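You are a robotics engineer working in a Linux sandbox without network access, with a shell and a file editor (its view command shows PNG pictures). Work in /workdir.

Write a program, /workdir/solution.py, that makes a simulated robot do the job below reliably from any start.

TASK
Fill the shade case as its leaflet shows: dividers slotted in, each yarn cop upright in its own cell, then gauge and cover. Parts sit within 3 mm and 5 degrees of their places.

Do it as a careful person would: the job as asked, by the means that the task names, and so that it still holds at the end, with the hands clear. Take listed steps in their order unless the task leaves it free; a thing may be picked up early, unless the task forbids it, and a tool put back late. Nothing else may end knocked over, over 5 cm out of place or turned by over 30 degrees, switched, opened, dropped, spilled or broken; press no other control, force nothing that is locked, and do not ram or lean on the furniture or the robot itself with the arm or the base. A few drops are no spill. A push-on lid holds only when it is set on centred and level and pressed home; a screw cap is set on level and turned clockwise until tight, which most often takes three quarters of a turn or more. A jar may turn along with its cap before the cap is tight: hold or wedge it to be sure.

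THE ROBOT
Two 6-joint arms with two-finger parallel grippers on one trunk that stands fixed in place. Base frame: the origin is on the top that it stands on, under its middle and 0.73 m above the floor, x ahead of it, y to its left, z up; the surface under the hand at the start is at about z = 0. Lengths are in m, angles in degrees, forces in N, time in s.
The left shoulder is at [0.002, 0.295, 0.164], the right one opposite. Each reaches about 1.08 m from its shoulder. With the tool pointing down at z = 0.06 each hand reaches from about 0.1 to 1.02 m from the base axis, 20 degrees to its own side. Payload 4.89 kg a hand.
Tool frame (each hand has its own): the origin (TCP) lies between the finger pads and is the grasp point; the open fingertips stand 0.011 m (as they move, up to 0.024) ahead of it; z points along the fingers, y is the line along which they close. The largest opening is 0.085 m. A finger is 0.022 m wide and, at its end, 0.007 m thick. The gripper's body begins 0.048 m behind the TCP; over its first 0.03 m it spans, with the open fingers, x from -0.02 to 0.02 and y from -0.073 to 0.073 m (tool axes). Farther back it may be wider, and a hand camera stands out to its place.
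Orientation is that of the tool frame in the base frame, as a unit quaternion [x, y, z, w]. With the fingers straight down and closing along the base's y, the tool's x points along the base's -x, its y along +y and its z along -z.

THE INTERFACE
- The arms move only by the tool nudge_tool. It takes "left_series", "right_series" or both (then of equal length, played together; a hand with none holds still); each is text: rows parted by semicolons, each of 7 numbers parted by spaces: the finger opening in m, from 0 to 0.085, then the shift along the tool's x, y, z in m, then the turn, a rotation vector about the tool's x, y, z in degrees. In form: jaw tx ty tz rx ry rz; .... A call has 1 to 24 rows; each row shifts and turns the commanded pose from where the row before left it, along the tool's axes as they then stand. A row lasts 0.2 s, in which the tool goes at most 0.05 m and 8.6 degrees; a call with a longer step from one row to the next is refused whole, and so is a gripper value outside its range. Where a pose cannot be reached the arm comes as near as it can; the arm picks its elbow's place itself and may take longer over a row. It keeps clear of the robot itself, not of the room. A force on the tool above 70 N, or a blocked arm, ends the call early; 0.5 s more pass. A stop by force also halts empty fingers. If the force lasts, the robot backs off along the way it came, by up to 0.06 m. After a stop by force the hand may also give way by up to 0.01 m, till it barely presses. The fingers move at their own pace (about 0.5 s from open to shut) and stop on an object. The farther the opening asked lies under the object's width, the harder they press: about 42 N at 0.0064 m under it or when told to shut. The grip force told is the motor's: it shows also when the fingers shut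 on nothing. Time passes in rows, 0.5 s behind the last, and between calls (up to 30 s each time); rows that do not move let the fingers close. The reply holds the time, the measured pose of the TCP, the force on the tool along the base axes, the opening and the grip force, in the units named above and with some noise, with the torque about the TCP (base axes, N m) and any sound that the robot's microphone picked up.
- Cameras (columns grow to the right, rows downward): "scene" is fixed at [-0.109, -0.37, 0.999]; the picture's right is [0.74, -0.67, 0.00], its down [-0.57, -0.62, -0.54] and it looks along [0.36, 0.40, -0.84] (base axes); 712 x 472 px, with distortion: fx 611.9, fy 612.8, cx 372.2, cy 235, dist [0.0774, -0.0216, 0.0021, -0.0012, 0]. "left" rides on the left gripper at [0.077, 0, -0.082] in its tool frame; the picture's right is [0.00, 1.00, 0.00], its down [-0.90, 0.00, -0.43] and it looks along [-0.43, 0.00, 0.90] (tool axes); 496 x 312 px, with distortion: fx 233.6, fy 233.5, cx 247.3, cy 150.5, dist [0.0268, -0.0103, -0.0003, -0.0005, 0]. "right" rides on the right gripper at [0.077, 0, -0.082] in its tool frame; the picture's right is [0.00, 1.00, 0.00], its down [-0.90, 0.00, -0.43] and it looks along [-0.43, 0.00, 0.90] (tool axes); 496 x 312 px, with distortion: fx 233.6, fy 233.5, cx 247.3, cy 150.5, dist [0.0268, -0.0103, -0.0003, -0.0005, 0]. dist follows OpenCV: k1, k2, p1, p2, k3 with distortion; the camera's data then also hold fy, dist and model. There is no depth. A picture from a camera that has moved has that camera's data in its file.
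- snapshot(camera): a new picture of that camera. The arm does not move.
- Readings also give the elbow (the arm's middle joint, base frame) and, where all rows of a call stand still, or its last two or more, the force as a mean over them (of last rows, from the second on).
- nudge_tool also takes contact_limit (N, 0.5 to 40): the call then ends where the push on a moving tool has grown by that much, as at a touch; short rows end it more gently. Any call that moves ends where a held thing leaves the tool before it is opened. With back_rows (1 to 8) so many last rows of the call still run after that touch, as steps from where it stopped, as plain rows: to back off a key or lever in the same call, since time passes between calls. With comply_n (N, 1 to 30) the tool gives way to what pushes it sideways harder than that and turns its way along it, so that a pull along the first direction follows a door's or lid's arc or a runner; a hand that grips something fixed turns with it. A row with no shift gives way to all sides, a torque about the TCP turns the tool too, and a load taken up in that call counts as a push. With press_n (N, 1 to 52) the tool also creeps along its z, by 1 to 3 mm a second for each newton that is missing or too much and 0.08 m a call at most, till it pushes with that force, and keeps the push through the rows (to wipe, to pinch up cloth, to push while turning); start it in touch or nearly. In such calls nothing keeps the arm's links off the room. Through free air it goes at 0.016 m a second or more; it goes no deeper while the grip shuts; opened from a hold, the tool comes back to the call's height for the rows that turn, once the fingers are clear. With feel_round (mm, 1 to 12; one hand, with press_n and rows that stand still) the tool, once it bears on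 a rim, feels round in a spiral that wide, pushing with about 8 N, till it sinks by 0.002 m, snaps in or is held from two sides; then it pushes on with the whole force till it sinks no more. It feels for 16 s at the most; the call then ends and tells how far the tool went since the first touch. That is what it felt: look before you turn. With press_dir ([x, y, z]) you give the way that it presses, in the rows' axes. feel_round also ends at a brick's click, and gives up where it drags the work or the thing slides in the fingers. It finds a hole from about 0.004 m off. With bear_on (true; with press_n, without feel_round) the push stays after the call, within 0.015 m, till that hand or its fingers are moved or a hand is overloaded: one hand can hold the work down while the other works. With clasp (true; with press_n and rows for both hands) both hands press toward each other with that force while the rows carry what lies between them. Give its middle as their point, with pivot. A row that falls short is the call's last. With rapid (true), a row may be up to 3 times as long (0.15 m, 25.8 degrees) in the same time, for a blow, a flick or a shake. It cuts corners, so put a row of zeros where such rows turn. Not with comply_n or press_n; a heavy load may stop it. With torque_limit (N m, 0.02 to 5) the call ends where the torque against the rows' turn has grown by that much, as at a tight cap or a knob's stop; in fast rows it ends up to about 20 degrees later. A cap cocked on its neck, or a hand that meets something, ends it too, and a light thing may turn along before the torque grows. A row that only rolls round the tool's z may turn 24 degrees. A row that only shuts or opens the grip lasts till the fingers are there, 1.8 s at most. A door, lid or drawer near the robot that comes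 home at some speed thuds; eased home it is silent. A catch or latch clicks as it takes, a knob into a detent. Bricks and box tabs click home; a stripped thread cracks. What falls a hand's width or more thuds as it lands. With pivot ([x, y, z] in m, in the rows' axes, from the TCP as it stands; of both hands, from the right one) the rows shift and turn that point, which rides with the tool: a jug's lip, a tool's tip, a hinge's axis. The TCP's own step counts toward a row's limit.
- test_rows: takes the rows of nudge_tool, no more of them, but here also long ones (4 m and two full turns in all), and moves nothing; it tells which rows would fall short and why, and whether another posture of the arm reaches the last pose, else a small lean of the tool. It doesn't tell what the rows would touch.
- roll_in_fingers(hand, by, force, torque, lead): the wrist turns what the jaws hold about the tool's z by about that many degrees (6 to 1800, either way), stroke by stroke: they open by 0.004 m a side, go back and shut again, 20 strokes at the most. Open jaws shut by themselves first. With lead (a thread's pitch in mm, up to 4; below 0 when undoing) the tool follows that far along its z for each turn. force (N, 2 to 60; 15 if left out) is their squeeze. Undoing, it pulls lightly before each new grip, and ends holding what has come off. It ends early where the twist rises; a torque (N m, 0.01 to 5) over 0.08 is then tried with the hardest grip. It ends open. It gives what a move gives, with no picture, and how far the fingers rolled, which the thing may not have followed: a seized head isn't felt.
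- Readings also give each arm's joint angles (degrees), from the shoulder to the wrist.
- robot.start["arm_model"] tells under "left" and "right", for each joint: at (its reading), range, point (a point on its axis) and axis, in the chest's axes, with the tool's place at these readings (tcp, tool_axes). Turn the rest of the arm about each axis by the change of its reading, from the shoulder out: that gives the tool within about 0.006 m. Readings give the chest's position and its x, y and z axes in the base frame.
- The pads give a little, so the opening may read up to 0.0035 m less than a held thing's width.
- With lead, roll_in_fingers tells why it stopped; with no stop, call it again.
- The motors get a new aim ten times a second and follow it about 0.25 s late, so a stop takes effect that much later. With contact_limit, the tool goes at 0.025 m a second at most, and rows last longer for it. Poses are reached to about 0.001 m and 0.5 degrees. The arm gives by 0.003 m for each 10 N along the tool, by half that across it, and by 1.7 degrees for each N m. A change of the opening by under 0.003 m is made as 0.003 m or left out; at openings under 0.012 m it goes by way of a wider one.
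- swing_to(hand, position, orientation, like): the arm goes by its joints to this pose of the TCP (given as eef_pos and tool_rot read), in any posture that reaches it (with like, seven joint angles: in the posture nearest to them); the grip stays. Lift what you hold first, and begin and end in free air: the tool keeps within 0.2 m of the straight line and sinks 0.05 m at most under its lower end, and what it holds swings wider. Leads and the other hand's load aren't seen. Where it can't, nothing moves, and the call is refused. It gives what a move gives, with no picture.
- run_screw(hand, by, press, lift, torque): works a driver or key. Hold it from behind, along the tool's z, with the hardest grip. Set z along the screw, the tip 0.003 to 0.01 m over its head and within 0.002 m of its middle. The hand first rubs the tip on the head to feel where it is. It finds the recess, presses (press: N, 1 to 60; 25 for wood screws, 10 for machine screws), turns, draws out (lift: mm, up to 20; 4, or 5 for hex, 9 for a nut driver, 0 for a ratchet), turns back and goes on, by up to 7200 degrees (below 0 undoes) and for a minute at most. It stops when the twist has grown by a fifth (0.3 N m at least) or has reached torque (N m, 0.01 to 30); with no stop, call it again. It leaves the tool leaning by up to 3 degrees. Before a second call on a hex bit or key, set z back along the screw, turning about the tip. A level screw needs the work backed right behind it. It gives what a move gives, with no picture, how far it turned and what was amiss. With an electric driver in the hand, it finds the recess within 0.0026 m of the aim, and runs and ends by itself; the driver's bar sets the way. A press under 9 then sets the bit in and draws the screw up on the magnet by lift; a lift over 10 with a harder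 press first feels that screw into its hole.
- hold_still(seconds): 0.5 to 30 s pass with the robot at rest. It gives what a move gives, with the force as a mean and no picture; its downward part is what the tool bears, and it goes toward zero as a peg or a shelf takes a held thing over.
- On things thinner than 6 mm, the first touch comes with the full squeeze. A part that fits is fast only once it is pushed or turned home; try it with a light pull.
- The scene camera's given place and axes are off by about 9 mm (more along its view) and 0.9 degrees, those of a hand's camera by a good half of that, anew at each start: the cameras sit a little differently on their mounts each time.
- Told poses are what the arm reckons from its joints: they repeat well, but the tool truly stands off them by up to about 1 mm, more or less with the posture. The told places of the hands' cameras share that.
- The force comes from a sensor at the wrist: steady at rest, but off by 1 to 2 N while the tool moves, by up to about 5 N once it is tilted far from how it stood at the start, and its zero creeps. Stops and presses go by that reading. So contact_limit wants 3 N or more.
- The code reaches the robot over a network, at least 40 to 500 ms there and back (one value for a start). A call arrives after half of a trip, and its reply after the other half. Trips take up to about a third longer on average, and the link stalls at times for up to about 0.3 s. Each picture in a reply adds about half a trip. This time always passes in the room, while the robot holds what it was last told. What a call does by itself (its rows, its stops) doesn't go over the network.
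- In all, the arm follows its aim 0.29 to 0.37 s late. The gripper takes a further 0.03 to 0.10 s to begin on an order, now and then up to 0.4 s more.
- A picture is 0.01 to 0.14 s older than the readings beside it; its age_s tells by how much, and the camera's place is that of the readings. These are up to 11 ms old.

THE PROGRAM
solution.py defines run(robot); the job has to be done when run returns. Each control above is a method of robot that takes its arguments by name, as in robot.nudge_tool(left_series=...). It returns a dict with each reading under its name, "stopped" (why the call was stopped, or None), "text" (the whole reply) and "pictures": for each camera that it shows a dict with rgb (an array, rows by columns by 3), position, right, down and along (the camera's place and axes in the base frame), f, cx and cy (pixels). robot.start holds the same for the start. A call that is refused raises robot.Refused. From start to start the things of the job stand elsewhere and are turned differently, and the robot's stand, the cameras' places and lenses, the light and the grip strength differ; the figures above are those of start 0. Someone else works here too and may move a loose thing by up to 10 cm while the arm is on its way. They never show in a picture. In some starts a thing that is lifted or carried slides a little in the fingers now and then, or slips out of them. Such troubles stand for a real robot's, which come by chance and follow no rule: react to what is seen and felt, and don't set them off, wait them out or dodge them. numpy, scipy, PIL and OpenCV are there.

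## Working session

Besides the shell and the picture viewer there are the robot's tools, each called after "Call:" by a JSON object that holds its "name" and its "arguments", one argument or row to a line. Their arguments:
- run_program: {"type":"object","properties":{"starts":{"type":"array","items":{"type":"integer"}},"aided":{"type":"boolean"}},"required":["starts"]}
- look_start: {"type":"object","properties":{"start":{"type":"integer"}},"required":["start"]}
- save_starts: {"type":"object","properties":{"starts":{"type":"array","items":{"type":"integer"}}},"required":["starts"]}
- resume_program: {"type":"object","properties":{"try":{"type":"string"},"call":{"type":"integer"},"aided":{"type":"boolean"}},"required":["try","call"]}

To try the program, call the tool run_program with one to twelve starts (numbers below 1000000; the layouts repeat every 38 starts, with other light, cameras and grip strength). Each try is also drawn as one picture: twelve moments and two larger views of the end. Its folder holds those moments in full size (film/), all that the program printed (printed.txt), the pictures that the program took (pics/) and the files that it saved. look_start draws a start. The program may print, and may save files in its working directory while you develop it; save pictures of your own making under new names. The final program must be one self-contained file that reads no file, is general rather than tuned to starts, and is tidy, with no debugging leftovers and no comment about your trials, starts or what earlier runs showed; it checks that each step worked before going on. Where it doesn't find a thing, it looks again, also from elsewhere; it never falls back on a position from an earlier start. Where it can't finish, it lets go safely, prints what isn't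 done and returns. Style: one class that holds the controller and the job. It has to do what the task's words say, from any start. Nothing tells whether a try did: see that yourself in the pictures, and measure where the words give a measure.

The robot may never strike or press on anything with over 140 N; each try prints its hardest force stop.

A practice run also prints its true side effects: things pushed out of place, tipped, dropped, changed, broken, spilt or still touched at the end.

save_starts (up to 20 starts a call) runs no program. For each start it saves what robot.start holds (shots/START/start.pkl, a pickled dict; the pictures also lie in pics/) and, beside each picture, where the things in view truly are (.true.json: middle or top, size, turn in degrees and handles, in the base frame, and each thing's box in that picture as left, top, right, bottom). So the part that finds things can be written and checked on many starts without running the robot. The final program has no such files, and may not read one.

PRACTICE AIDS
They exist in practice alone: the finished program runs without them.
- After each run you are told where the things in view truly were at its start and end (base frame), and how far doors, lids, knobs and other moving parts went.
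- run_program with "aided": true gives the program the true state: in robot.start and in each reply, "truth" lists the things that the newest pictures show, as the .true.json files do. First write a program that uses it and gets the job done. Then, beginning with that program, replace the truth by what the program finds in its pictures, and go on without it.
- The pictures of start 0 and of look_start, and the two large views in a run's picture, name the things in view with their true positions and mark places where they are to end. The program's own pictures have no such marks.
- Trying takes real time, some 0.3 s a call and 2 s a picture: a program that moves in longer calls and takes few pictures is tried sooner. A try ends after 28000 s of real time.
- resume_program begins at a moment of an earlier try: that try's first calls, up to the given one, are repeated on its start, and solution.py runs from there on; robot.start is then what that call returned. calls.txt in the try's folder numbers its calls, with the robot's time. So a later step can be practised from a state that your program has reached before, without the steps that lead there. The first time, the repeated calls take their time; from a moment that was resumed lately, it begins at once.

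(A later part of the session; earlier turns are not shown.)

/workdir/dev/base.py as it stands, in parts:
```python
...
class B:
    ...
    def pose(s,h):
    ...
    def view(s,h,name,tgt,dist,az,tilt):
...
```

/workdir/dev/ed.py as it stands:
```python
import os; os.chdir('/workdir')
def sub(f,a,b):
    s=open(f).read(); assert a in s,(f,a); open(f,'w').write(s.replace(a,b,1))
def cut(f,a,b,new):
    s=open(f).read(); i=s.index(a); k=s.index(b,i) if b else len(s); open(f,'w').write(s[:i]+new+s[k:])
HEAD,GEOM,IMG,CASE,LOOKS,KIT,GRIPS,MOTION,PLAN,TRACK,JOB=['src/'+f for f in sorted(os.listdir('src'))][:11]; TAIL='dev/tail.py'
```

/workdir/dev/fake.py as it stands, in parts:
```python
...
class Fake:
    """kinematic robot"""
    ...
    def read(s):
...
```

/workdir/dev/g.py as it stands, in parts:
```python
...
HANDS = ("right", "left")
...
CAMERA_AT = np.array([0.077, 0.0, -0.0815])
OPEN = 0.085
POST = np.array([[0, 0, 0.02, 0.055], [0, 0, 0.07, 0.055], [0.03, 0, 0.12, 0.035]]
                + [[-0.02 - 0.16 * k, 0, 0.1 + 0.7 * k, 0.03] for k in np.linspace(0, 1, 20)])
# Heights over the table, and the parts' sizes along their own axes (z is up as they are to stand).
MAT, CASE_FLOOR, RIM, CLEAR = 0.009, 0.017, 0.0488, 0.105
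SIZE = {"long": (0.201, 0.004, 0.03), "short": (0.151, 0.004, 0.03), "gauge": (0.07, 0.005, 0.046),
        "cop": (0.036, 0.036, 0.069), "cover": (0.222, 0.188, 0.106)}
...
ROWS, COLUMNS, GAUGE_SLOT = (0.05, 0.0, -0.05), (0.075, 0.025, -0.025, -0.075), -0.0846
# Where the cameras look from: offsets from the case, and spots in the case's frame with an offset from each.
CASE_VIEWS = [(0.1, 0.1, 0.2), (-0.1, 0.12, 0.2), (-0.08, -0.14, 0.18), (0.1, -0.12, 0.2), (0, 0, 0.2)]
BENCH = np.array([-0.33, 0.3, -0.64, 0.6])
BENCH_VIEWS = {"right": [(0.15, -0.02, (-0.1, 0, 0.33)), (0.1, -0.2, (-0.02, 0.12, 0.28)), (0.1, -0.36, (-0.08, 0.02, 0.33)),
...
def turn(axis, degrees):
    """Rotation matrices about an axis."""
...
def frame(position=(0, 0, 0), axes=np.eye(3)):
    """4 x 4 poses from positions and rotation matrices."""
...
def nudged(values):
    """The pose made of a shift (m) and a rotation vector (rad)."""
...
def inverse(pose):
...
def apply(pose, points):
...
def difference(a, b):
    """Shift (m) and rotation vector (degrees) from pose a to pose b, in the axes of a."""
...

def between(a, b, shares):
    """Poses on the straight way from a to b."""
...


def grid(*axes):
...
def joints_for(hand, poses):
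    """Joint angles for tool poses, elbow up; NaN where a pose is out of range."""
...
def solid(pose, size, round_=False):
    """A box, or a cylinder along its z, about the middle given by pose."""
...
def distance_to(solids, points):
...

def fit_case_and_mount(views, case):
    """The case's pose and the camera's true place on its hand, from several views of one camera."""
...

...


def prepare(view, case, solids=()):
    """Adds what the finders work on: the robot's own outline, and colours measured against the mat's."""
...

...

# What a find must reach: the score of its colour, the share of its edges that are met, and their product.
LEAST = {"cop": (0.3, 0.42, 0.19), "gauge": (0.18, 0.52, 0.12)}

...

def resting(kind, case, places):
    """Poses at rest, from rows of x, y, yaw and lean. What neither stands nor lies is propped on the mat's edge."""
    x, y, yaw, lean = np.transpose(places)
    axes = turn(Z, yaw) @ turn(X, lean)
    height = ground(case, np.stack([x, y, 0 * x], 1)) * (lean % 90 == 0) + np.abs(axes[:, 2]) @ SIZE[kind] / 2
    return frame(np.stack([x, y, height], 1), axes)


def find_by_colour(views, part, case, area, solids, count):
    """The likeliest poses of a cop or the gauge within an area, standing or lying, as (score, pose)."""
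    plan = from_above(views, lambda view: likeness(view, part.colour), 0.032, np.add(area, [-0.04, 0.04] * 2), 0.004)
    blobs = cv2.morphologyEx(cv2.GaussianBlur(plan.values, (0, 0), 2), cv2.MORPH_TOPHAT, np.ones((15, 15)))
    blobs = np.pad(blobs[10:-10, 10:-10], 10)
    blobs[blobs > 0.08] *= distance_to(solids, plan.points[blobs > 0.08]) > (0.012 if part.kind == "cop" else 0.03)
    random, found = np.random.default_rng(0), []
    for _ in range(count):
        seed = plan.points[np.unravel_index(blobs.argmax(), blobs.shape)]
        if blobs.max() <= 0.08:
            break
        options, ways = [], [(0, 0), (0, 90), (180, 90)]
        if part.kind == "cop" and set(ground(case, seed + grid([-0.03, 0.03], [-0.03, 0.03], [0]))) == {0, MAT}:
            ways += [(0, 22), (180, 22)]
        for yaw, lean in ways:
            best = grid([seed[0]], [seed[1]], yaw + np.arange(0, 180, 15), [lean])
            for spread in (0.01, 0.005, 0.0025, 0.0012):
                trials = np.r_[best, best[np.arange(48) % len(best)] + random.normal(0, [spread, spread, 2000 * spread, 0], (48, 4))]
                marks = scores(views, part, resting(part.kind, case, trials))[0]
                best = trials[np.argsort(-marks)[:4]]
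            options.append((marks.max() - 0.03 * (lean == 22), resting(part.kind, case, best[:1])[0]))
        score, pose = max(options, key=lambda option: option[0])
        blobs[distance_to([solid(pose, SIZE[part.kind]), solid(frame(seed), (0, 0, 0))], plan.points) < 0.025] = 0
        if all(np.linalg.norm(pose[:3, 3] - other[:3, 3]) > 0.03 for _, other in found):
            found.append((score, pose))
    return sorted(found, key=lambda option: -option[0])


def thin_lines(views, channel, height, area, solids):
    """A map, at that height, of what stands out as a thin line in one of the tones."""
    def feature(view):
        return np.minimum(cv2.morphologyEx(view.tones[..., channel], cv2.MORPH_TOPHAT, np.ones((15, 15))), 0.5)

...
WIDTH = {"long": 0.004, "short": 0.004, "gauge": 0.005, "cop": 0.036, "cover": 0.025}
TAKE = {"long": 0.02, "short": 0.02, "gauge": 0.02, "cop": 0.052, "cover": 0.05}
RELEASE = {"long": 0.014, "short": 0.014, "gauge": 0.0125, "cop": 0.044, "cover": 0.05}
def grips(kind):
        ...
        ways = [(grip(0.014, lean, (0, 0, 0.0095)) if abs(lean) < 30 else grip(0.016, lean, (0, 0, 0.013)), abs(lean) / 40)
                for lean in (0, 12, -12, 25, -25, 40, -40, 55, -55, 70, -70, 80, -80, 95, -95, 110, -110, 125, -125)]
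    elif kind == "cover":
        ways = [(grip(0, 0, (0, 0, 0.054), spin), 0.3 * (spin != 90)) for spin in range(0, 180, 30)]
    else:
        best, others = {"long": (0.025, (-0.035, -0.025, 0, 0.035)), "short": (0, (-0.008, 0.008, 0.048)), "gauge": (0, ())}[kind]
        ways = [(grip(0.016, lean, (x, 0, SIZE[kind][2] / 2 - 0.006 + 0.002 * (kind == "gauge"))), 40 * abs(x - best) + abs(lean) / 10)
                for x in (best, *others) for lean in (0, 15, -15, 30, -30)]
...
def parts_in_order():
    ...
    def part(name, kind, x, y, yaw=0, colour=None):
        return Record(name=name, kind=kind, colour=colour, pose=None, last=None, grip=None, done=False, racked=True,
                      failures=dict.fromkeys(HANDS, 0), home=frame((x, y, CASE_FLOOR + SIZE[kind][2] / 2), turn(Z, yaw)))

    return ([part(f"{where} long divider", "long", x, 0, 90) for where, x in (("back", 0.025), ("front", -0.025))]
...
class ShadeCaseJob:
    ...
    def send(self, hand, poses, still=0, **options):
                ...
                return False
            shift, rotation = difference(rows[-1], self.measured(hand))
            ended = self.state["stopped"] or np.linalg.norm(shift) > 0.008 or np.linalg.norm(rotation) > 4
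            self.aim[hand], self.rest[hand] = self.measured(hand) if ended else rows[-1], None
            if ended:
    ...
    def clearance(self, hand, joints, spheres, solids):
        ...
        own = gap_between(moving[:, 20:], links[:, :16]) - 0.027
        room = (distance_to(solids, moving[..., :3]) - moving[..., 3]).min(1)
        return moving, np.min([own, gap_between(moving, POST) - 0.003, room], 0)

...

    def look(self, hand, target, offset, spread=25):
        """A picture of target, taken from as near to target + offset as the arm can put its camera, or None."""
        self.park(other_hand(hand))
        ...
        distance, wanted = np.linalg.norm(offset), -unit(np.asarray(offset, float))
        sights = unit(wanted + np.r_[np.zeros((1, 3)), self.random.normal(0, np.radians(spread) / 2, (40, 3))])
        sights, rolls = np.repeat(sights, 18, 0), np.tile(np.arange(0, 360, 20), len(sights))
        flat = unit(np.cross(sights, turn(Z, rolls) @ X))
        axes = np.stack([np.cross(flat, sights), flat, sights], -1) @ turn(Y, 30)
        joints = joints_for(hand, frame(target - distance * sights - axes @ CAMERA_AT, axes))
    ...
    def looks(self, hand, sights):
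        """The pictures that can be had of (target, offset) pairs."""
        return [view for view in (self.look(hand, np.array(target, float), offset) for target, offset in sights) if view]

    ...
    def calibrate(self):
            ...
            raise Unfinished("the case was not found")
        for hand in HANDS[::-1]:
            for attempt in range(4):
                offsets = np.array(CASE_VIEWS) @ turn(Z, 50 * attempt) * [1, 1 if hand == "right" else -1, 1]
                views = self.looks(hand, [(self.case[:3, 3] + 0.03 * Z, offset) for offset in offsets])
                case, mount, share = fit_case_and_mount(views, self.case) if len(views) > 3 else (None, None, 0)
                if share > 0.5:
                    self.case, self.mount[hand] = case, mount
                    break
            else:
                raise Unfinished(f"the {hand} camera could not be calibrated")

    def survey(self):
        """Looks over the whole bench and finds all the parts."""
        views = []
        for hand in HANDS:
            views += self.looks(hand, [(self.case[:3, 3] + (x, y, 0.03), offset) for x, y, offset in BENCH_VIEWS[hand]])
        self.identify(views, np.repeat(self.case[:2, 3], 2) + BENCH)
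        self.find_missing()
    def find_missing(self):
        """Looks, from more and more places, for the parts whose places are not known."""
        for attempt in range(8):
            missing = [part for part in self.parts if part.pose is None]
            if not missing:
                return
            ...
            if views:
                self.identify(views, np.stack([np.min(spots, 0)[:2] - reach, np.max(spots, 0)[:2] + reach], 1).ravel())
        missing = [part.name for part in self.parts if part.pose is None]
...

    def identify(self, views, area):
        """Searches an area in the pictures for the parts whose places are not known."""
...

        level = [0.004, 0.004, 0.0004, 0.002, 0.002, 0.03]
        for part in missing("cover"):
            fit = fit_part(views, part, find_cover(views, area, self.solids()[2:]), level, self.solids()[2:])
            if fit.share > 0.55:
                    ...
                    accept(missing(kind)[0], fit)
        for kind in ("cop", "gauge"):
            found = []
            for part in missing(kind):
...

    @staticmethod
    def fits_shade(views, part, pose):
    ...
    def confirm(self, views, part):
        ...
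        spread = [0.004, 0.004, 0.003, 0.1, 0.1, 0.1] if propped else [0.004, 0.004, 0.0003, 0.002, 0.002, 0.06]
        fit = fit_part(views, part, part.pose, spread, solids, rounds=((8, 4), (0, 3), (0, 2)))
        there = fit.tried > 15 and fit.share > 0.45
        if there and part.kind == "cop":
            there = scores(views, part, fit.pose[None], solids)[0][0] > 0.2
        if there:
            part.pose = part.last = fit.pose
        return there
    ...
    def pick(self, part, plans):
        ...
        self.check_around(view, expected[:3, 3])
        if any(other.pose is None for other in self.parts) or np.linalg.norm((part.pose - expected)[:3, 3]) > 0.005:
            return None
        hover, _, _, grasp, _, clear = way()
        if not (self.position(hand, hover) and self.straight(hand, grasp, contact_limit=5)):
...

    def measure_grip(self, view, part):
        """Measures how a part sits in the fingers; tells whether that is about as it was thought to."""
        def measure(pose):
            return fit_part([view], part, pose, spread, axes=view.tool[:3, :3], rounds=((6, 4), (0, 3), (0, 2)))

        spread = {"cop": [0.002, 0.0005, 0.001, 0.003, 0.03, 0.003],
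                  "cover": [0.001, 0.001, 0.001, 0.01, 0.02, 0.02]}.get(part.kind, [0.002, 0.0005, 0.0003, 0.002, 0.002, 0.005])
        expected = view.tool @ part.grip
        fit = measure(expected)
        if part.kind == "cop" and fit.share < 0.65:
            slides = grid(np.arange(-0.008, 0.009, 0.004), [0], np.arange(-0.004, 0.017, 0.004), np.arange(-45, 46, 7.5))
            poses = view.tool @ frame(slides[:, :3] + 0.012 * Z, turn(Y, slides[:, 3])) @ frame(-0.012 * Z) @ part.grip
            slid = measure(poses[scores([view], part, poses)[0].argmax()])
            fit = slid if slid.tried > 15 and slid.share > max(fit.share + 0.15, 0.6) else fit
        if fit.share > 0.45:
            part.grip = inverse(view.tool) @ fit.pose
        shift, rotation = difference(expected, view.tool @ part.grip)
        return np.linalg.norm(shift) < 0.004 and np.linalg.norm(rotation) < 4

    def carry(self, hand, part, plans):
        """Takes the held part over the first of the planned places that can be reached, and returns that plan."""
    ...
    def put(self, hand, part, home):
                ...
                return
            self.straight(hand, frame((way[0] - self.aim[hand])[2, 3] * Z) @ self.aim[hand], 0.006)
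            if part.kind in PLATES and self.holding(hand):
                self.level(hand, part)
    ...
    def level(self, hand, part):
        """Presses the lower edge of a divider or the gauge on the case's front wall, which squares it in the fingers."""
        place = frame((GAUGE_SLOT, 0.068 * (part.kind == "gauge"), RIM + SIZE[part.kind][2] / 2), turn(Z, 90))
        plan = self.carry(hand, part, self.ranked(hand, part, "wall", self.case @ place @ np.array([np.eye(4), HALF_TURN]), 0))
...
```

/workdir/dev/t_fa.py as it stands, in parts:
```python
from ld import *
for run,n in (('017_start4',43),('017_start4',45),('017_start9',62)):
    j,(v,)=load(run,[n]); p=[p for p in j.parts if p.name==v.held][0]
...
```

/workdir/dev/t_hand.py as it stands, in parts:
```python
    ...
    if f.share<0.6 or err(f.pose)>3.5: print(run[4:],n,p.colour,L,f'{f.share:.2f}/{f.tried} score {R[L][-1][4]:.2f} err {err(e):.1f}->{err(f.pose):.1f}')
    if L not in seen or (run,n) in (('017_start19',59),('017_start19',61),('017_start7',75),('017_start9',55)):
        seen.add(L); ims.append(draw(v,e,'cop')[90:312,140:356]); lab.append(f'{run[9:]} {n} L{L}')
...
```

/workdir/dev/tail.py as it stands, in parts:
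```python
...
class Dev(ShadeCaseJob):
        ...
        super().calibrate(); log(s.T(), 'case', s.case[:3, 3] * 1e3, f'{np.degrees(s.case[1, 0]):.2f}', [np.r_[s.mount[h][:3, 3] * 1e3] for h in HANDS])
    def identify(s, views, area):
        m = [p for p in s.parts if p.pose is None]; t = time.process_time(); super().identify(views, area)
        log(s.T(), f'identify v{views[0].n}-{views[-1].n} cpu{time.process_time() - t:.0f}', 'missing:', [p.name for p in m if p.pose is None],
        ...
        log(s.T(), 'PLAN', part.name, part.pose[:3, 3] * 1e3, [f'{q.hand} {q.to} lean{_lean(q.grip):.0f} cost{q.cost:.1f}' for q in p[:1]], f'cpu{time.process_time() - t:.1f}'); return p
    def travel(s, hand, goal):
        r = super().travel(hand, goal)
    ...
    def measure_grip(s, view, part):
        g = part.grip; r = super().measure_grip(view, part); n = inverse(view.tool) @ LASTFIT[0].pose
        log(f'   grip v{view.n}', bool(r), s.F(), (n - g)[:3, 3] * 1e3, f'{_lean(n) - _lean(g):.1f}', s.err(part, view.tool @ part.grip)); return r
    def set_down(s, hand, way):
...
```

```bash
cd /workdir/dev && cat > t_ga.py <<'EOF'
from ld import *
for run,n in (('017_start9',106),('017_start4',77),('017_start0',74),('017_start5',72),('017_start23',72)):
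    j,V=load(run,[n]); p=j.parts[-2]; c=j.parts[-1]
    print(run,p.pose[:3,3],c.pose[:3,3],np.degrees(np.arctan2(c.pose[1,0],c.pose[0,0])), j.case[:3,3], 'gap',distance_to(shapes('cover',c.pose),p.pose[:3,3]))
    H,dis=grips('gauge')
    p.home=frame((GAUGE_SLOT,0,RIM+0.005),turn(Z,90))
    for h in HANDS:
        print('  ',h,'take',j.takes(h,p,p.pose@alike('gauge'),H[:,None])[0][:,0],'put',np.array([j.puts(h,p,(j.case@p.home)[None],g)[0][0] for g in H]))
EOF
python t_ga.py; python ld.py 017_start9 "[20,21,22]" 3
```

```text
017_start9 [0.33 0.34 0.03] [0.49 0.41 0.06] 69.44000963518127 [ 0.36  0.04 -0.  ] gap 0.030977478168754298
   right take [inf inf inf inf inf inf inf inf inf inf] put [0.69 1.35 1.08 2.22 1.62 0.53 0.94 1.19 1.52 2.06]
   left take [inf inf inf inf inf inf inf inf inf inf] put [0.53 1.19 0.93 1.76 1.49 0.68 1.09 1.32 1.65 1.87]
017_start4 [0.28 0.29 0.03] [0.42 0.26 0.06] 90.20665902806648 [ 0.31 -0.01 -0.  ] gap 0.04641722175046162
   right take [0.89 0.97 0.97  inf 1.82 0.75 0.82 0.85 1.69  inf] put [0.78 1.42 1.35 2.   1.93 0.62 1.21 1.26 1.82 1.84]
   left take [0.48 0.6  0.53  inf 1.35 0.48 0.6  0.51 1.48  inf] put [0.63 1.26 1.22 1.85 1.81 0.78 1.37 1.4  1.97 1.97]
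017_start0 [0.33 0.39 0.03] [0.49 0.44 0.06] 17.910118632670383 [ 0.35  0.09 -0.  ] gap 0.06216723648552057
   right take [0.57  inf 0.56  inf 0.56 0.46 0.44  inf 0.43  inf] put [0.87 1.63 1.54 2.2   inf 0.71 1.39 1.47  inf 2.05]
   left take [0.2  0.23 0.17 0.5  0.13 0.12 0.15 0.08 0.18 0.33] put [0.71 1.18 1.37 1.76  inf 0.84 1.53 1.28  inf 1.83]
017_start5 [0.28 0.29 0.03] [0.42 0.26 0.06] 90.04436599546432 [ 0.31 -0.01 -0.  ] gap 0.04681951813089674
   right take [0.76 0.84 0.88  inf 1.66 0.63 0.74 0.72 1.53  inf] put [0.77 1.37 1.43 1.98 2.01 0.61 1.28 1.22 1.9  1.82]
   left take [0.36 0.47 0.45  inf 1.19 0.35 0.51 0.38 1.32  inf] put [0.61 1.21 1.29 1.84 1.89 0.77 1.45 1.36 2.05 1.95]
017_start23 [0.28 0.29 0.03] [0.46 0.35 0.06] 83.55502264838258 [ 0.31 -0.01 -0.  ] gap 0.074159611949069
   right take [0.57 0.57 0.56  inf 0.56 0.43 0.41 0.45 0.43  inf] put [0.71 1.35 1.42 1.93 1.99 0.56 1.27 1.19 1.88 1.77]
   left take [0.16 0.25 0.12  inf 0.09 0.16 0.19 0.16 0.22  inf] put [0.56 1.18 1.28 1.78 1.87 0.72 1.44 1.33 2.03 1.9 ]
```

View /workdir/dev/v/t.png

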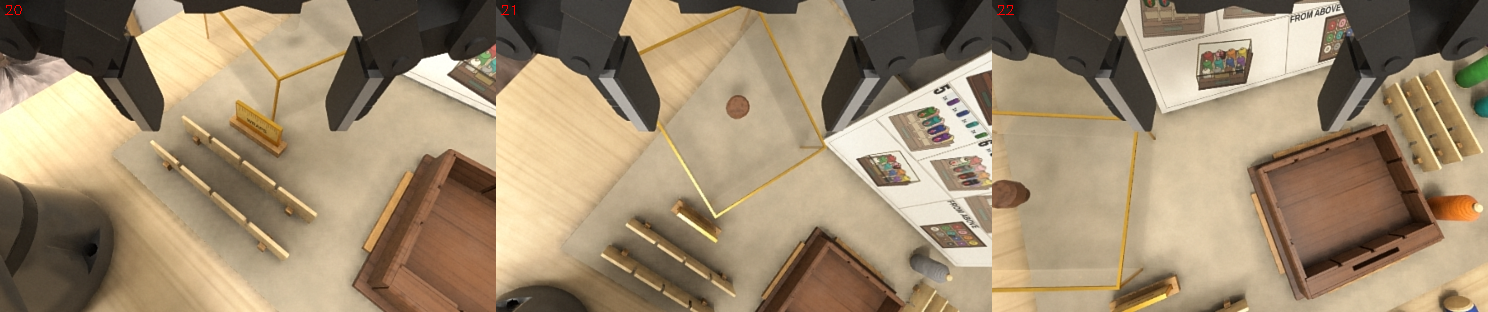

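```bash
cd /workdir/dev && python - <<'EOF'
from ed import *
# gauge depth, grips
sub(GRIPS,'''        return Record(name=name, kind=kind, colour=colour, pose=None, last=None, grip=None, done=False, racked=True,
                      failures=dict.fromkeys(HANDS, 0), home=frame((x, y, CASE_FLOOR + SIZE[kind][2] / 2), turn(Z, yaw)))
''','''        home = frame((x, y, (GAUGE_FLOOR if kind == "gauge" else CASE_FLOOR) + SIZE[kind][2] / 2), turn(Z, yaw))
        return Record(name=name, kind=kind, colour=colour, home=home, pose=None, last=None, grip=None, done=False,
                      racked=True, failures=dict.fromkeys(HANDS, 0))
''')
sub(HEAD,"MAT, CASE_FLOOR, RIM, CLEAR = 0.009, 0.017, 0.0488, 0.105","MAT, CASE_FLOOR, GAUGE_FLOOR, RIM, CLEAR = 0.009, 0.017, 0.0308, 0.0488, 0.105")
sub(GRIPS,'''"short": (0, (-0.008, 0.008, 0.048)), "gauge": (0, ())}[kind]''','''"short": (0, (-0.008, 0.008, 0.048)),
                        "gauge": (0, (-0.012, 0.012, -0.024, 0.024))}[kind]''')
sub(GRIPS,'''TAKE = {"long": 0.02, "short": 0.02, "gauge": 0.02,''','''TAKE = {"long": 0.02, "short": 0.02, "gauge": 0.017,''')
sub(JOB,"place = frame((GAUGE_SLOT, 0.068 *","place = frame((GAUGE_SLOT - 0.004, 0.068 *")
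# calibration
cut(CASE,"def fit_case_and_mount","def prepare",'''def fit_case_and_mount(views, case, mount):
    """The share of edges met, the case's pose and the camera's true place on its hand, from several views of one camera."""
    def place(values, view):
        return case @ level_shift(values), view.told @ mount @ nudged(values[4:10])

    spread = [0.01, 0.01, 0.001, 0.02] + [0.005] * 3 + [0.01] * 3
    values, met, tried = fit_edges(views, case_edges, place, spread, ((22, 5), (10, 4), (4, 3), (0, 2), (0, 2), (0, 1.5)))
    return met / max(tried, 1), case @ level_shift(values), mount @ nudged(values[4:])


''')
cut(TRACK,"        for hand in HANDS[::-1]:\n","    def survey",'''        for hand in HANDS[::-1]:
            fits = []
            for attempt in range(3):
                mirror = turn(Z, 50 * attempt) * [1, 1 if hand == "right" else -1, 1]
                views = self.looks(hand, [(self.case[:3, 3] + 0.03 * Z + aside @ mirror, offset @ mirror)
                                          for offset, aside in zip(CASE_VIEWS, CASE_AIMS)])
                fits += [fit_case_and_mount(views, self.case @ level_shift(self.random.normal(0, [0.003, 0.003, 0, 0.01])),
                                            nudged(self.random.normal(0, [0.003] * 3 + [0.005] * 3)))
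                         for _ in range(30 * (len(views) > 3))]
                share, case, mount = max(fits, key=lambda fit: fit[0], default=(0, None, None))
                if share > 0.68:
                    break
            if share < 0.55:
                raise Unfinished(f"the {hand} camera could not be calibrated")
            self.case, self.mount[hand] = case, mount

''')
sub(HEAD,"CASE_VIEWS = [(0.1, 0.1, 0.2), (-0.1, 0.12, 0.2), (-0.08, -0.14, 0.18), (0.1, -0.12, 0.2), (0, 0, 0.2)]\n",
"CASE_VIEWS = np.array([(0.1, 0.1, 0.2), (-0.1, 0.12, 0.2), (-0.08, -0.14, 0.18), (0.1, -0.12, 0.2), (0, 0, 0.2)])\nCASE_AIMS = np.array([(0.03, -0.05, 0), (0, 0, 0), (0, 0, 0), (0, 0, 0), (0, 0, 0)])\n")
# forearm
sub(MOTION,'''        room = (distance_to(solids, moving[..., :3]) - moving[..., 3]).min(1)
''','''        room = distance_to(solids, moving[..., :3]) - moving[..., 3]
        room[:, 21:23] -= WRIST_MARGIN
''')
sub(MOTION,"gap_between(moving, POST) - 0.003, room], 0)","gap_between(moving, POST) - 0.003, room.min(1)], 0)")
sub(HEAD,"OPEN = 0.085\n","OPEN, WRIST_MARGIN = 0.085, 0.04\n")
EOF
cat t_cal.py; grep -h "case \[" ../runs/017_*/log.txt | cut -c1-150
```

```text
from ld import *
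def calviews(run):
    D=[pickle.load(open(f'/workdir/runs/{run}/v{n:03d}.pkl','rb')) for n in range(1,12)]
    V=[Record(**d) for d in D]
    for v in V: prepare(v,V[1].case,fixtures(V[1].case)[2:])
    return V
if __name__=='__main__':
    ims=[]
    for run in sys.argv[1:]:
        V=calviews(run); d=pickle.load(open(f'/workdir/runs/{run}/v012.pkl','rb')); case=d['case']; mount=inverse(d['told'])@d['pose']
        for v in V[6:9]:
            v.pose=v.told@mount; im=cv2.resize(v.rgb,None,fx=2,fy=2,interpolation=cv2.INTER_CUBIC)
            for e in case_edges(v,case):
                for q in project(v,apply(case,e[2])): cv2.circle(im,tuple(np.round((q+.5)*2-.5).astype(int).tolist()),1,(0,255,255),-1)
            ims.append(im[60:,200:800][::-1,::-1])
    cv2.imwrite('v/t.png',np.vstack([np.hstack(ims[k:k+3]) for k in range(0,len(ims),3)])[...,::-1])
[25 53s] case [354.9  89.9  -0.4] 0.19 [array([ 1.4, -3.3, -3.4]), array([ 0.8, -2.2, -3.7])]
[590 1083s] MEASURE v74 case [-0.6  0.1] red -0.5,-0.4 pin 0.7,0.1 ora -0.9,-0.2 yel 0.5,-1.1 gre -0.6,-0.8 tea -0.5,-0.1 blu -1.8,-0.0 pur -0.2,-0.5 
[608 1115s] MEASURE v79 case [0.1 0.3] red -0.3,-0.3 pin 0.6,0.1 ora -0.9,-0.4 yel 0.5,-1.1 gre -0.4,-0.7 tea -0.5,0.0 blu -1.8,-0.1 pur -0.3,-0.6 whi
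[631 1162s] MEASURE v84 case [ 0.  -0.3] red -0.9,-0.4 pin 0.5,0.1 ora -1.0,-0.4 yel 0.3,-1.3 gre -0.3,-0.8 tea -0.7,-0.2 blu 0.5,-0.1 pur -0.4,-0.7 w
[25 55s] case [356.6  39.5   0. ] -0.85 [array([ 4.4, -0.4, -4. ]), array([ 0. , -1.5, -6.7])]
[600 1194s] MEASURE v73 case [-0.4  0.3] red -0.6,-0.5 pin 2.0,-0.2 ora -0.7,-0.0 yel -1.0,0.4 gre -0.5,0.2 tea 0.4,0.3 blu 1.0,-1.8 pur 0.0,0.3 whi 0
[645 1281s] MEASURE v78 case [-0.1  0.2] red -0.6,-0.8 pin -0.4,-0.8 ora -0.8,-0.4 yel -1.0,0.1 gre -0.3,-0.0 tea 0.4,0.2 blu -0.3,-0.3 pur 0.0,0.3 wh
[25 52s] case [356.8  93.4   0.7] 0.43 [array([ 4. ,  5.9, -3.3]), array([1.8, 1. , 6.8])]
[26 67s] case [355.  -60.2  -0.3] -0.08 [array([ 1. , -2.9,  4.7]), array([-3.9,  1.8,  0.9])]
[25 50s] case [354.9  40.8  -0.2] -0.08 [array([2.6, 2. , 3.1]), array([-0.8,  4.3, -2.4])]
[658 1172s] MEASURE v95 case [-1.3 -0.2] red 2.8,3.1 pin 4.2,1.5 ora 1.6,-2.3 yel 1.7,-3.0 gre 2.3,2.6 tea 0.2,1.3 blu 0.1,-2.3 pur None whi 3.3,1.0 g
[759 1344s] MEASURE v100 case [ 0.3 -0. ] red 1.3,1.5 pin 1.0,-0.5 ora 0.5,-1.3 yel -0.4,-2.5 gre 1.0,1.1 tea None blu -0.3,-1.2 pur -0.6,-2.5 whi -1.
[818 1446s] MEASURE v105 case [ 0.8 -1.2] red 0.4,0.5 pin 1.8,0.9 ora 1.1,0.0 yel 1.5,-0.1 gre 1.1,0.6 tea 0.6,1.2 blu 0.3,0.0 pur 0.0,-0.5 whi -0.1,1
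[834 1476s] MEASURE v110 case [ 0.1 -0.4] red 0.6,0.6 pin 0.3,-0.7 ora 0.7,0.2 yel 1.2,0.1 gre 1.0,0.7 tea 0.8,1.3 blu 0.3,0.5 pur -0.1,0.0 whi -0.2,1
[25 53s] case [305.7 -10.2  -0.6] -0.08 [array([-2.8, -2.4,  0.3]), array([ 1.3, -5.5,  8.6])]
[575 1129s] MEASURE v72 case [-0.4  0.1] red 0.9,0.5 pin 0.1,0.4 ora 0.4,0.0 yel 0.6,-0.8 gre 0.3,0.5 tea -0.2,-1.1 blu 0.1,-0.4 pur -0.2,-0.8 whi 1.2
[25 52s] case [354.5  40.    0.1] 0.18 [array([ 1.8, -1.5,  1.3]), array([-1.1,  4.4, -5. ])]
[25 55s] case [354.6  39.8   0. ] -0.26 [array([-2.9, -2. , -4.8]), array([ 2.2, -3. , -2.7])]
[25 57s] case [306.1 -10.7  -0.3] -0.21 [array([-0. , -2.6, -4.2]), array([-0.1,  2.3, -2.3])]
[604 1262s] MEASURE v72 case [-0.6  0.4] red 0.5,-0.6 pin -0.3,-1.3 ora -0.2,-0.2 yel -0.1,0.3 gre 0.2,-0.7 tea -0.7,-1.0 blu -0.8,-0.9 pur -0.3,-1.8 
[643 1344s] MEASURE v77 case [ 0.1 -0.1] red 0.3,-0.4 pin -0.5,-1.2 ora -0.4,-0.1 yel -0.2,0.4 gre 0.0,-0.6 tea -0.7,-0.7 blu -0.9,-0.8 pur -0.6,0.8 w
[25 53s] case [306.6 -10.1  -0.2] -0.32 [array([ 0.5, -3.8,  6.2]), array([ 1. ,  3.7, 12.1])]
[567 1082s] MEASURE v72 case [-0.5  0.5] red 0.1,0.4 pin 0.3,0.0 ora 0.2,-1.1 yel 0.2,-0.3 gre 1.1,0.1 tea -0.2,-0.2 blu -1.1,1.4 pur -1.4,0.3 whi 1.6
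[585 1116s] MEASURE v77 case [-0.1 -0. ] red 0.6,0.0 pin 0.5,-0.3 ora 0.4,-1.2 yel 0.2,-0.6 gre 1.3,-0.0 tea 0.1,-0.3 blu -0.8,1.0 pur -1.5,0.1 whi 0.
[25 50s] case [355.3  39.5  -0.1] 0.16 [array([ 0.2, -3.2,  2.6]), array([2.8, 1.4, 8.7])]
[25 58s] case [355.3  39.3  -1.7] 0.66 [array([-3. ,  0.3, -2.5]), array([-0.9,  6.2, -3.3])]
[666 1413s] MEASURE v91 case [-0.3 -0.6] red 0.1,0.2 pin 0.2,1.1 ora 1.3,1.4 yel 2.0,0.7 gre -2.0,-2.4 tea 1.2,-0.6 blu 1.6,0.7 pur -0.7,-2.0 whi -0.3
[715 1519s] MEASURE v96 case [-0.3  0.1] red -0.1,0.3 pin 0.1,1.0 ora 0.4,0.7 yel 1.1,0.8 gre 0.2,0.3 tea 1.4,-1.0 blu 1.4,0.5 pur 1.0,0.1 whi -0.3,1.
[732 1560s] MEASURE v101 case [ 0.3 -0.1] red -0.2,0.5 pin 0.1,1.1 ora 0.5,0.9 yel 1.2,1.0 gre 0.1,0.2 tea 1.4,-0.7 blu 1.6,0.9 pur 1.1,0.2 whi -0.5,1
[748 1595s] MEASURE v106 case [-0.2  0. ] red 0.0,0.4 pin 0.2,1.1 ora 0.7,0.8 yel 1.2,0.8 gre 0.4,0.3 tea 1.4,-0.6 blu 1.2,0.4 pur 1.0,0.0 whi -0.3,1.
```

```bash
cd /workdir/dev && python - <<'EOF'
from ed import *
sub(HEAD,"CASE_AIMS = np.array([(0.03, -0.05, 0), (0, 0, 0), (0, 0, 0), (0, 0, 0), (0, 0, 0)])\n","CASE_PANS = (0, 18, -18, 18, -22)\n")
sub(TRACK,'''                mirror = turn(Z, 50 * attempt) * [1, 1 if hand == "right" else -1, 1]
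                views = self.looks(hand, [(self.case[:3, 3] + 0.03 * Z + aside @ mirror, offset @ mirror)
                                          for offset, aside in zip(CASE_VIEWS, CASE_AIMS)])
''','''                offsets = CASE_VIEWS @ turn(Z, 50 * attempt) * [1, 1 if hand == "right" else -1, 1]
                views = self.looks(hand, [(self.case[:3, 3] + 0.03 * Z, *sight) for sight in zip(offsets, CASE_PANS)])
''')
sub(MOTION,'''    def look(self, hand, target, offset, spread=25):
        """A picture of target, taken from as near to target + offset as the arm can put its camera, or None."""''','''    def look(self, hand, target, offset, pan=0):
        """A picture with target pan degrees from its middle, from as near to target + offset as can be, or None."""''')
sub(MOTION,"self.random.normal(0, np.radians(spread) / 2, (40, 3))","self.random.normal(0, 0.22, (40, 3))")
sub(MOTION,"flat, sights], -1) @ turn(Y, 30)","flat, sights], -1) @ turn(X, pan) @ turn(Y, 30)")
sub(MOTION,'''        """The pictures that can be had of (target, offset) pairs."""
        return [view for view in (self.look(hand, np.array(target, float), offset) for target, offset in sights) if view]''','''        """The pictures that can be had of these sights, each given as for look."""
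        return [view for view in (self.look(hand, *sight) for sight in sights) if view]''')

# finder: all likely options, and free poses
cut(KIT,"def resting(","def thin_lines",'''def resting(kind, case, places):
    """Poses at rest, from rows of x, y, yaw and lean. What neither stands nor lies is propped on the mat's edge."""
    x, y, yaw, lean = np.transpose(places)
    axes = turn(Z, yaw) @ turn(X, lean)
    height = ground(case, np.stack([x, y, 0 * x], 1)) * (lean % 90 == 0) + np.abs(axes[:, 2]) @ SIZE[kind] / 2
    return frame(np.stack([x, y, height], 1), axes)


def colour_spots(views, part, height, area, solids, count):
    """The points at a height, clear of the solids, where a part's colour shows most."""
    plan = from_above(views, lambda view: likeness(view, part.colour), height, np.add(area, [-0.04, 0.04] * 2), 0.004)
    blobs = cv2.morphologyEx(cv2.GaussianBlur(plan.values, (0, 0), 2), cv2.MORPH_TOPHAT, np.ones((15, 15)))
    blobs = np.pad(blobs[10:-10, 10:-10], 10)
    blobs[blobs > 0.08] *= distance_to(solids, plan.points[blobs > 0.08]) > (0.012 if part.kind == "cop" else 0.02)
    for _ in range(count):
        if blobs.max() > 0.08:
            spot = plan.points[np.unravel_index(blobs.argmax(), blobs.shape)]
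            blobs[np.linalg.norm(plan.points - spot, axis=-1) < 0.045] = 0
            yield spot


def climb(rate, starts, spread, count):
    """Searches at random, ever nearer to the best rows so far, for the row that rates highest; gives rating and row."""
    random, best = np.random.default_rng(0), starts
    for scale in (1, 0.5, 0.25, 0.12):
        trials = np.r_[best, best[np.arange(count) % len(best)] + random.normal(0, scale, (count, len(spread))) * spread]
        marks = rate(trials)
        best = trials[np.argsort(-marks)[:4]]
    return marks.max(), best[0]


def poses_at_rest(views, part, case, spot, solids):
    """For each way to stand or lie on the bench, the pose near a spot that the colours bear out best, as (score, pose)."""
    ways = [(0, 0), (0, 90), (180, 90)]
    if part.kind == "cop" and set(ground(case, spot + grid([-0.03, 0.03], [-0.03, 0.03], [0]))) == {0, MAT}:
        ways += [(0, 22), (180, 22)]
    for yaw, lean in ways:
        score, place = climb(lambda places: scores(views, part, resting(part.kind, case, places), solids)[0],
                             grid([spot[0]], [spot[1]], yaw + np.arange(0, 180, 15), [lean]), (0.01, 0.01, 20, 0), 48)
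        yield score - 0.03 * (lean == 22), resting(part.kind, case, [place])[0]


def poses_anyhow(views, part, spot, solids):
    """The pose near a spot, in any direction, that the colours bear out best, and its reverse, as (score, pose)."""
    def poses(rows):
        return frame(rows[:, :3], turn(Z, rows[:, 3]) @ turn(X, rows[:, 4]))

    def rate(rows):
        return scores(views, part, poses(rows), solids)[0]

    score, row = climb(rate, grid(*spot[:, None], np.arange(0, 360, 30), np.arange(15, 180, 30)), (0.01, 0.01, 0.012, 20, 20), 250)
    for flip in (0, 180):
        score, place = climb(rate, row[None] + (0, 0, 0, 0, flip), (0.004, 0.004, 0.004, 8, 8), 100)
        yield score, poses(place[None])[0]


''')
cut(TRACK,"        for kind in (\"cop\", \"gauge\"):\n","    @staticmethod",'''        for kind, anyhow in [("cop", False), ("gauge", False)] + [("cop", True)] * dropped:
            found = [candidate for part in missing(kind) for candidate in self.candidates(views, part, area, anyhow)]
            for mark, part, fit in sorted(found, key=lambda candidate: -candidate[0]):
                if part.pose is None and mark > LEAST[kind][2] and fit.share > LEAST[kind][1]:
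                    accept(part, fit)

    def candidates(self, views, part, area, anyhow):
        """Where a cop or the gauge may be, at rest on the bench or else anyhow, as (mark, part, fit)."""
        solids = self.solids()[2:]
        spread = [0.004] * 3 + [0.1] * 3 if anyhow else [0.004, 0.004, 0.001] + [0.03] * 3 if part.kind == "cop" else LEVEL
        for height in (0.03, 0.06, 0.09) if anyhow else (0.032,):
            for spot in colour_spots(views, part, height, area, solids, 2 if anyhow else 5):
                near = [shape for shape in solids[3:] if distance_to([shape], spot) < 0.035]
                options = list(poses_anyhow(views, part, spot, near) if anyhow else poses_at_rest(views, part, self.case, spot, near))
                for score, pose in options:
                    if score > max(LEAST[part.kind][0], max(option[0] for option in options) - 0.12):
                        fit = fit_part(views, part, pose, spread, solids)
                        if self.fits_shade(views, part, fit.pose):
                            yield score * fit.share, part, fit

''')
sub(TRACK,"    def identify(self, views, area):","    def identify(self, views, area, dropped=False):")
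sub(TRACK,"        level = [0.004, 0.004, 0.0004, 0.002, 0.002, 0.03]\n","")
s=open(TRACK).read().replace(", level, ",", LEVEL, "); open(TRACK,'w').write(s)
sub(KIT,"LEAST = ","# How far from a rough pose a part that stays level is expected: shift (m) and turn (rad).\nLEVEL = [0.004, 0.004, 0.0004, 0.002, 0.002, 0.03]\n\n# What a find must reach: the score of its colour, the share of its edges that are met, and their product.\nLEAST = ")
sub(KIT,"# What a find must reach: the score of its colour, the share of its edges that are met, and their product.\n# How","# How")
sub(TAIL,"def identify(s, views, area):","def identify(s, views, area, *a):")
sub(TAIL,"super().identify(views, area)","super().identify(views, area, *a)")
EOF
cat > t_id.py <<'EOF'
from fake import *
D=ready(); t0=time.time(); S={}
for d in D[int(sys.argv[1])::2]:
    j=ShadeCaseJob(Fake()); j.case=d['case']
    V=[v for v in d['views'] if v.tag in('find','cop','kit')]
    for v in V: prepare(v,j.case,j.solids()[2:])
    j.identify(V,np.repeat(j.case[:2,3],2)+BENCH); out=[]
    for p in j.parts:
        if p.pose is None: out.append(p.name+' MISSING'); continue
        if p.kind=='cop':
            t=d['T'].get(p.colour); e=np.linalg.norm(p.pose[:3,3]-t['centre'])*1e3 if t else 0
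            if e>3: out.append(f'{p.colour} ERR {e:.0f}')
    S[d['n']]=(j.case,[p.pose for p in j.parts])
    if out: print(d['n'],out,flush=True)
pickle.dump(S,open(f'/tmp/id{sys.argv[1]}.pkl','wb')); print(time.time()-t0)
EOF
python -c "import off"; (python t_id.py 0 > /tmp/a0 2>&1 & sleep 2; python t_id.py 1 > /tmp/a1 2>&1; wait); cat /tmp/a0 /tmp/a1
```

```text
12 ['red ERR 3']
14 ['front long divider MISSING', 'brown ERR 3']
65.22744464874268
69.18009924888611
```

```bash
cd /workdir/dev && python - <<'EOF'
from ed import *
sub(TRACK,"self.identify(views, np.stack([np.min(spots, 0)[:2] - reach, np.max(spots, 0)[:2] + reach], 1).ravel())",
"area = np.stack([np.min(spots, 0)[:2] - reach, np.max(spots, 0)[:2] + reach], 1).ravel()\n                self.identify(views, area, attempt > 0)")
sub(TRACK,"def identify(self, views, area, dropped=False):","def identify(self, views, area, thorough=False):")
sub(TRACK,'[("cop", True)] * dropped','[("cop", True)] * thorough')
sub(TRACK,'''        fit = fit_part(views, part, part.pose, spread, solids, rounds=((8, 4), (0, 3), (0, 2)))
        there = fit.tried > 15 and fit.share > 0.45
''','''        fit = fit_part(views, part, part.pose, spread, solids, rounds=((8, 4), (0, 3), (0, 2)))
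        if part.kind == "cop" and part.pose[2, 2] < 0.99 and fit.share < 0.8:
            reverse = fit_part(views, part, fit.pose @ frame(axes=turn(X, 180)), spread, solids, rounds=((8, 4), (0, 3), (0, 2)))
            fit = reverse if reverse.share > fit.share + 0.2 else fit
        there = fit.tried > 15 and fit.share > 0.45
''')
sub(JOB,'''        if any(other.pose is None for other in self.parts) or np.linalg.norm((part.pose - expected)[:3, 3]) > 0.005:
            return None
''','''        if any(other.pose is None for other in self.parts) or not close(expected, part.pose, 0.005, 12):
            return None
''')
sub(GEOM,"def between(",'''def close(a, b, shift, degrees):
    """Tells whether two poses differ by less than that shift and turn."""
    return bool(np.less(np.linalg.norm(difference(a, b), axis=1), (shift, degrees)).all())


def between(''')
sub(MOTION,'''            shift, rotation = difference(rows[-1], self.measured(hand))
            ended = self.state["stopped"] or np.linalg.norm(shift) > 0.008 or np.linalg.norm(rotation) > 4
''','''            ended = self.state["stopped"] or not close(rows[-1], self.measured(hand), 0.008, 4)
''')
cut(JOB,"    def measure_grip","    def carry",'''    def measure_grip(self, view, part):
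        """Measures how a part sits in the fingers; tells whether that is about as it was thought to."""
        def measure(x=0, z=0, angle=0):
            slid = view.tool @ frame((x, 0, z + 0.012), turn(Y, angle)) @ frame(-0.012 * Z) @ part.grip
            return fit_part([view], part, slid, spread, axes=view.tool[:3, :3], rounds=((6, 4), (0, 3), (0, 2)))

        def merit(fit):
            return (fit.tried > 15) * fit.share - np.linalg.norm(difference(expected, fit.pose), axis=1) @ (25, 0.012)

        spread = {"cop": [0.002, 0.0005, 0.001, 0.003, 0.03, 0.003],
                  "cover": [0.001, 0.001, 0.001, 0.01, 0.02, 0.02]}.get(part.kind, [0.002, 0.0005, 0.0003, 0.002, 0.002, 0.005])
        expected, fit = view.tool @ part.grip, measure()
        if part.kind == "cop" and fit.share < 0.8:
            fit = max((measure(*slide) for slide in grid([0, -0.007, 0.007], [0, 0.006, 0.012], [0, -20, 20])), key=merit)
        if fit.tried > 15 and fit.share > 0.45:
            part.grip = inverse(view.tool) @ fit.pose
        return close(expected, view.tool @ part.grip, 0.004, 4)

''')
sub(JOB,'''        for attempt in range(8):
            plan = self.carry(hand, part, self.plan_put(hand, part, home and attempt < 4))
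''','''        misses = 0
        for attempt in range(10):
            plan = self.carry(hand, part, self.plan_put(hand, part, home and misses < 2 and attempt < 5))
''')
sub(JOB,'''            self.straight(hand, frame((way[0] - self.aim[hand])[2, 3] * Z) @ self.aim[hand], 0.006)
''','''            misses += 1
            self.straight(hand, frame((way[0] - self.aim[hand])[2, 3] * Z) @ self.aim[hand], 0.006)
''')
sub(GRIPS,'''110, -110, 125, -125)]
''','''110, -110, 125, -125)]
        ways += [(grip(0.016, lean, (0, 0, -0.021)), 4) for lean in (110, -110, 125, -125, 140, -140, 155, -155)]
''')
# dev log of every move that ended early
sub(TAIL,"    def travel(s, hand, goal):",'''    def send(s, hand, poses, still=0, **o):
        r = super().send(hand, poses, still, **o)
        if not r:
            import sys; f = sys._getframe(1); names = []
            while f and len(names) < 4:
                if f.f_code.co_name not in names: names.append(f.f_code.co_name)
                f = f.f_back
            if names[1] not in ('set_down', 'level'):
                log('   SHORT', '<'.join(names), (s.state['stopped'] or '')[:60], 'left', (poses[-1] - s.measured(hand))[:3, 3] * 1e3, 'q', np.degrees(s.joints(hand)).round(), 'F', s.state[hand + '_wrist_force'])
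        return r
    def travel(s, hand, goal):''')
sub(TAIL,'''log(f'   grip v{view.n}', bool(r), s.F(), (n - g)''','''n = part.grip; log(f'   grip v{view.n}', bool(r), s.F(), (n - g)''')
EOF
cat > t_plan.py <<'EOF'
from fake import *
t0=time.time(); from collections import Counter; cnt=Counter()
S={**pickle.load(open('/tmp/id0.pkl','rb')),**pickle.load(open('/tmp/id1.pkl','rb'))}
for n in eval(sys.argv[1]):
    if n not in S: continue
    r=Fake(); j=ShadeCaseJob(r); j.case,poses=S[n]; out=[]
    for p,q in zip(j.parts,poses): p.pose=q
    for p in j.parts:
        if p.pose is None: p.pose=j.case@p.home; p.done=True; continue
        seq=[]; p0=p.pose
        for k in range(4):
            p.last=p.pose; pls=j.plan(p)
            if not pls: seq.append('NONE'); break
            for i,pl in enumerate(pls):
                h=pl.hand; pose=p.pose@pl.turned; w=way_in(p.kind,pose,pose@inverse(pl.grip)); j.jaw[h]=TAKE[p.kind]
                ok=j.go(h,w[0],pl.rest)
                if ok: break
            if p.kind not in('cop','cover'): j.racks.append(solid(p.pose @ frame((0, 0, 0.003 - SIZE[p.kind][2] / 2)), (SIZE[p.kind][0], 0.024, 0.018)))
            r.q[h]=joints_for(h,w[-1]); r.w[h]=j.jaw[h]=WIDTH[p.kind]; j.state=r.read(); j.held[h]=p; p.grip=pl.grip; p.pose=None; j.rest[h]=None
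            for i2,q in enumerate(j.plan_put(h,p,True)):
                t=q.target; w=way_out(p.kind,t,t@inverse(pl.grip)); ok2=j.go(h,w[0],q.rest)
                if ok2: break
            r.q[h]=joints_for(h,w[-1]); j.state=r.read(); j.held[h]=None; p.pose=t
            lean=np.degrees(np.arctan2(pl.grip[0,2],-pl.grip[2,2]))
            seq.append(f"{h[0]}{q.to[0]}{lean:.0f}/{pl.cost:.1f}"+(f'#{i}'*(i>0) if ok else '!go')+(f'##{i2}'*(i2>0) if ok2 else '!put')); cnt[h[0]+q.to]+=1
            if q.to=='home': break
        s=' '.join(seq)
        if 'NONE' in s or '!' in s or '#' in s or len(seq)>2 or (p.kind in('gauge','cover') and pl.cost>3): out.append(f"{p.name.split()[0]}({p0[0,3]:.2f},{p0[1,3]:.2f},{'lie' if p0[2,2]<.5 else 'up'}) {s}")
        p.pose=j.case@p.home; p.done=True
    if out: print(n,r.rows,out,flush=True)
print(cnt,time.time()-t0)
EOF
python -c "import off"; (python t_plan.py "range(0,38,2)" > /tmp/a0 2>&1 & sleep 2; python t_plan.py "range(1,38,2)" > /tmp/a1 2>&1; wait); cat /tmp/a0 /tmp/a1
```

```text
Counter({'rhome': 151, 'lhome': 19, 'rlay': 11, 'llay': 3}) 110.53437995910645
13 918 ['gauge(0.28,0.24,up) NONE']
Counter({'rhome': 122, 'rlay': 11, 'lhome': 10, 'llay': 2}) 80.60054850578308
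```

```bash
cd /workdir/dev && cat > t_ga.py <<'EOF'
from fake import *
S={**pickle.load(open('/tmp/id0.pkl','rb')),**pickle.load(open('/tmp/id1.pkl','rb'))}
print(sorted(S))
for n in sorted(S):
    C,P=S[n]; g,c=P[-2],P[-1]
    pts=apply(g,grid([-.024,0,.024],[0],[0]))
    print(n,(inverse(C)@c)[:2,3],f'{yaw(c):.0f}',distance_to(shapes('cover',c),pts)*1e3)
EOF
python t_ga.py
```

```text
[0, 2, 5, 6, 12, 13, 14, 19, 20, 21, 23, 28, 29, 32, 35, 36]
0 [0.14 0.35] 19 [66.7  59.58 52.46]
2 [0.11 0.28] 90 [46.47 46.59 46.71]
5 [0.11 0.27] 90 [44.92 45.59 46.26]
6 [0.11 0.27] 90 [46.04 46.41 46.77]
12 [0.11 0.27] 90 [46.66 46.83 47.01]
13 [0.13 0.35] 165 [26.78 23.9  29.95]
14 [0.11 0.34] 92 [44.74 44.35 43.96]
19 [0.11 0.27] 90 [45.69 46.16 46.64]
20 [0.11 0.27] 90 [45.6  46.01 46.41]
21 [0.11 0.28] 90 [46.07 46.23 46.4 ]
23 [0.15 0.36] 84 [70.25 73.48 76.72]
28 [0.11 0.28] 90 [45.46 46.06 46.66]
29 [0.11 0.27] 90 [46.19 46.16 46.14]
32 [0.11 0.27] 90 [45.7  45.84 45.97]
35 [0.11 0.28] 90 [46.35 46.51 46.66]
36 [0.11 0.36] 89 [42.8  43.16 43.52]
```

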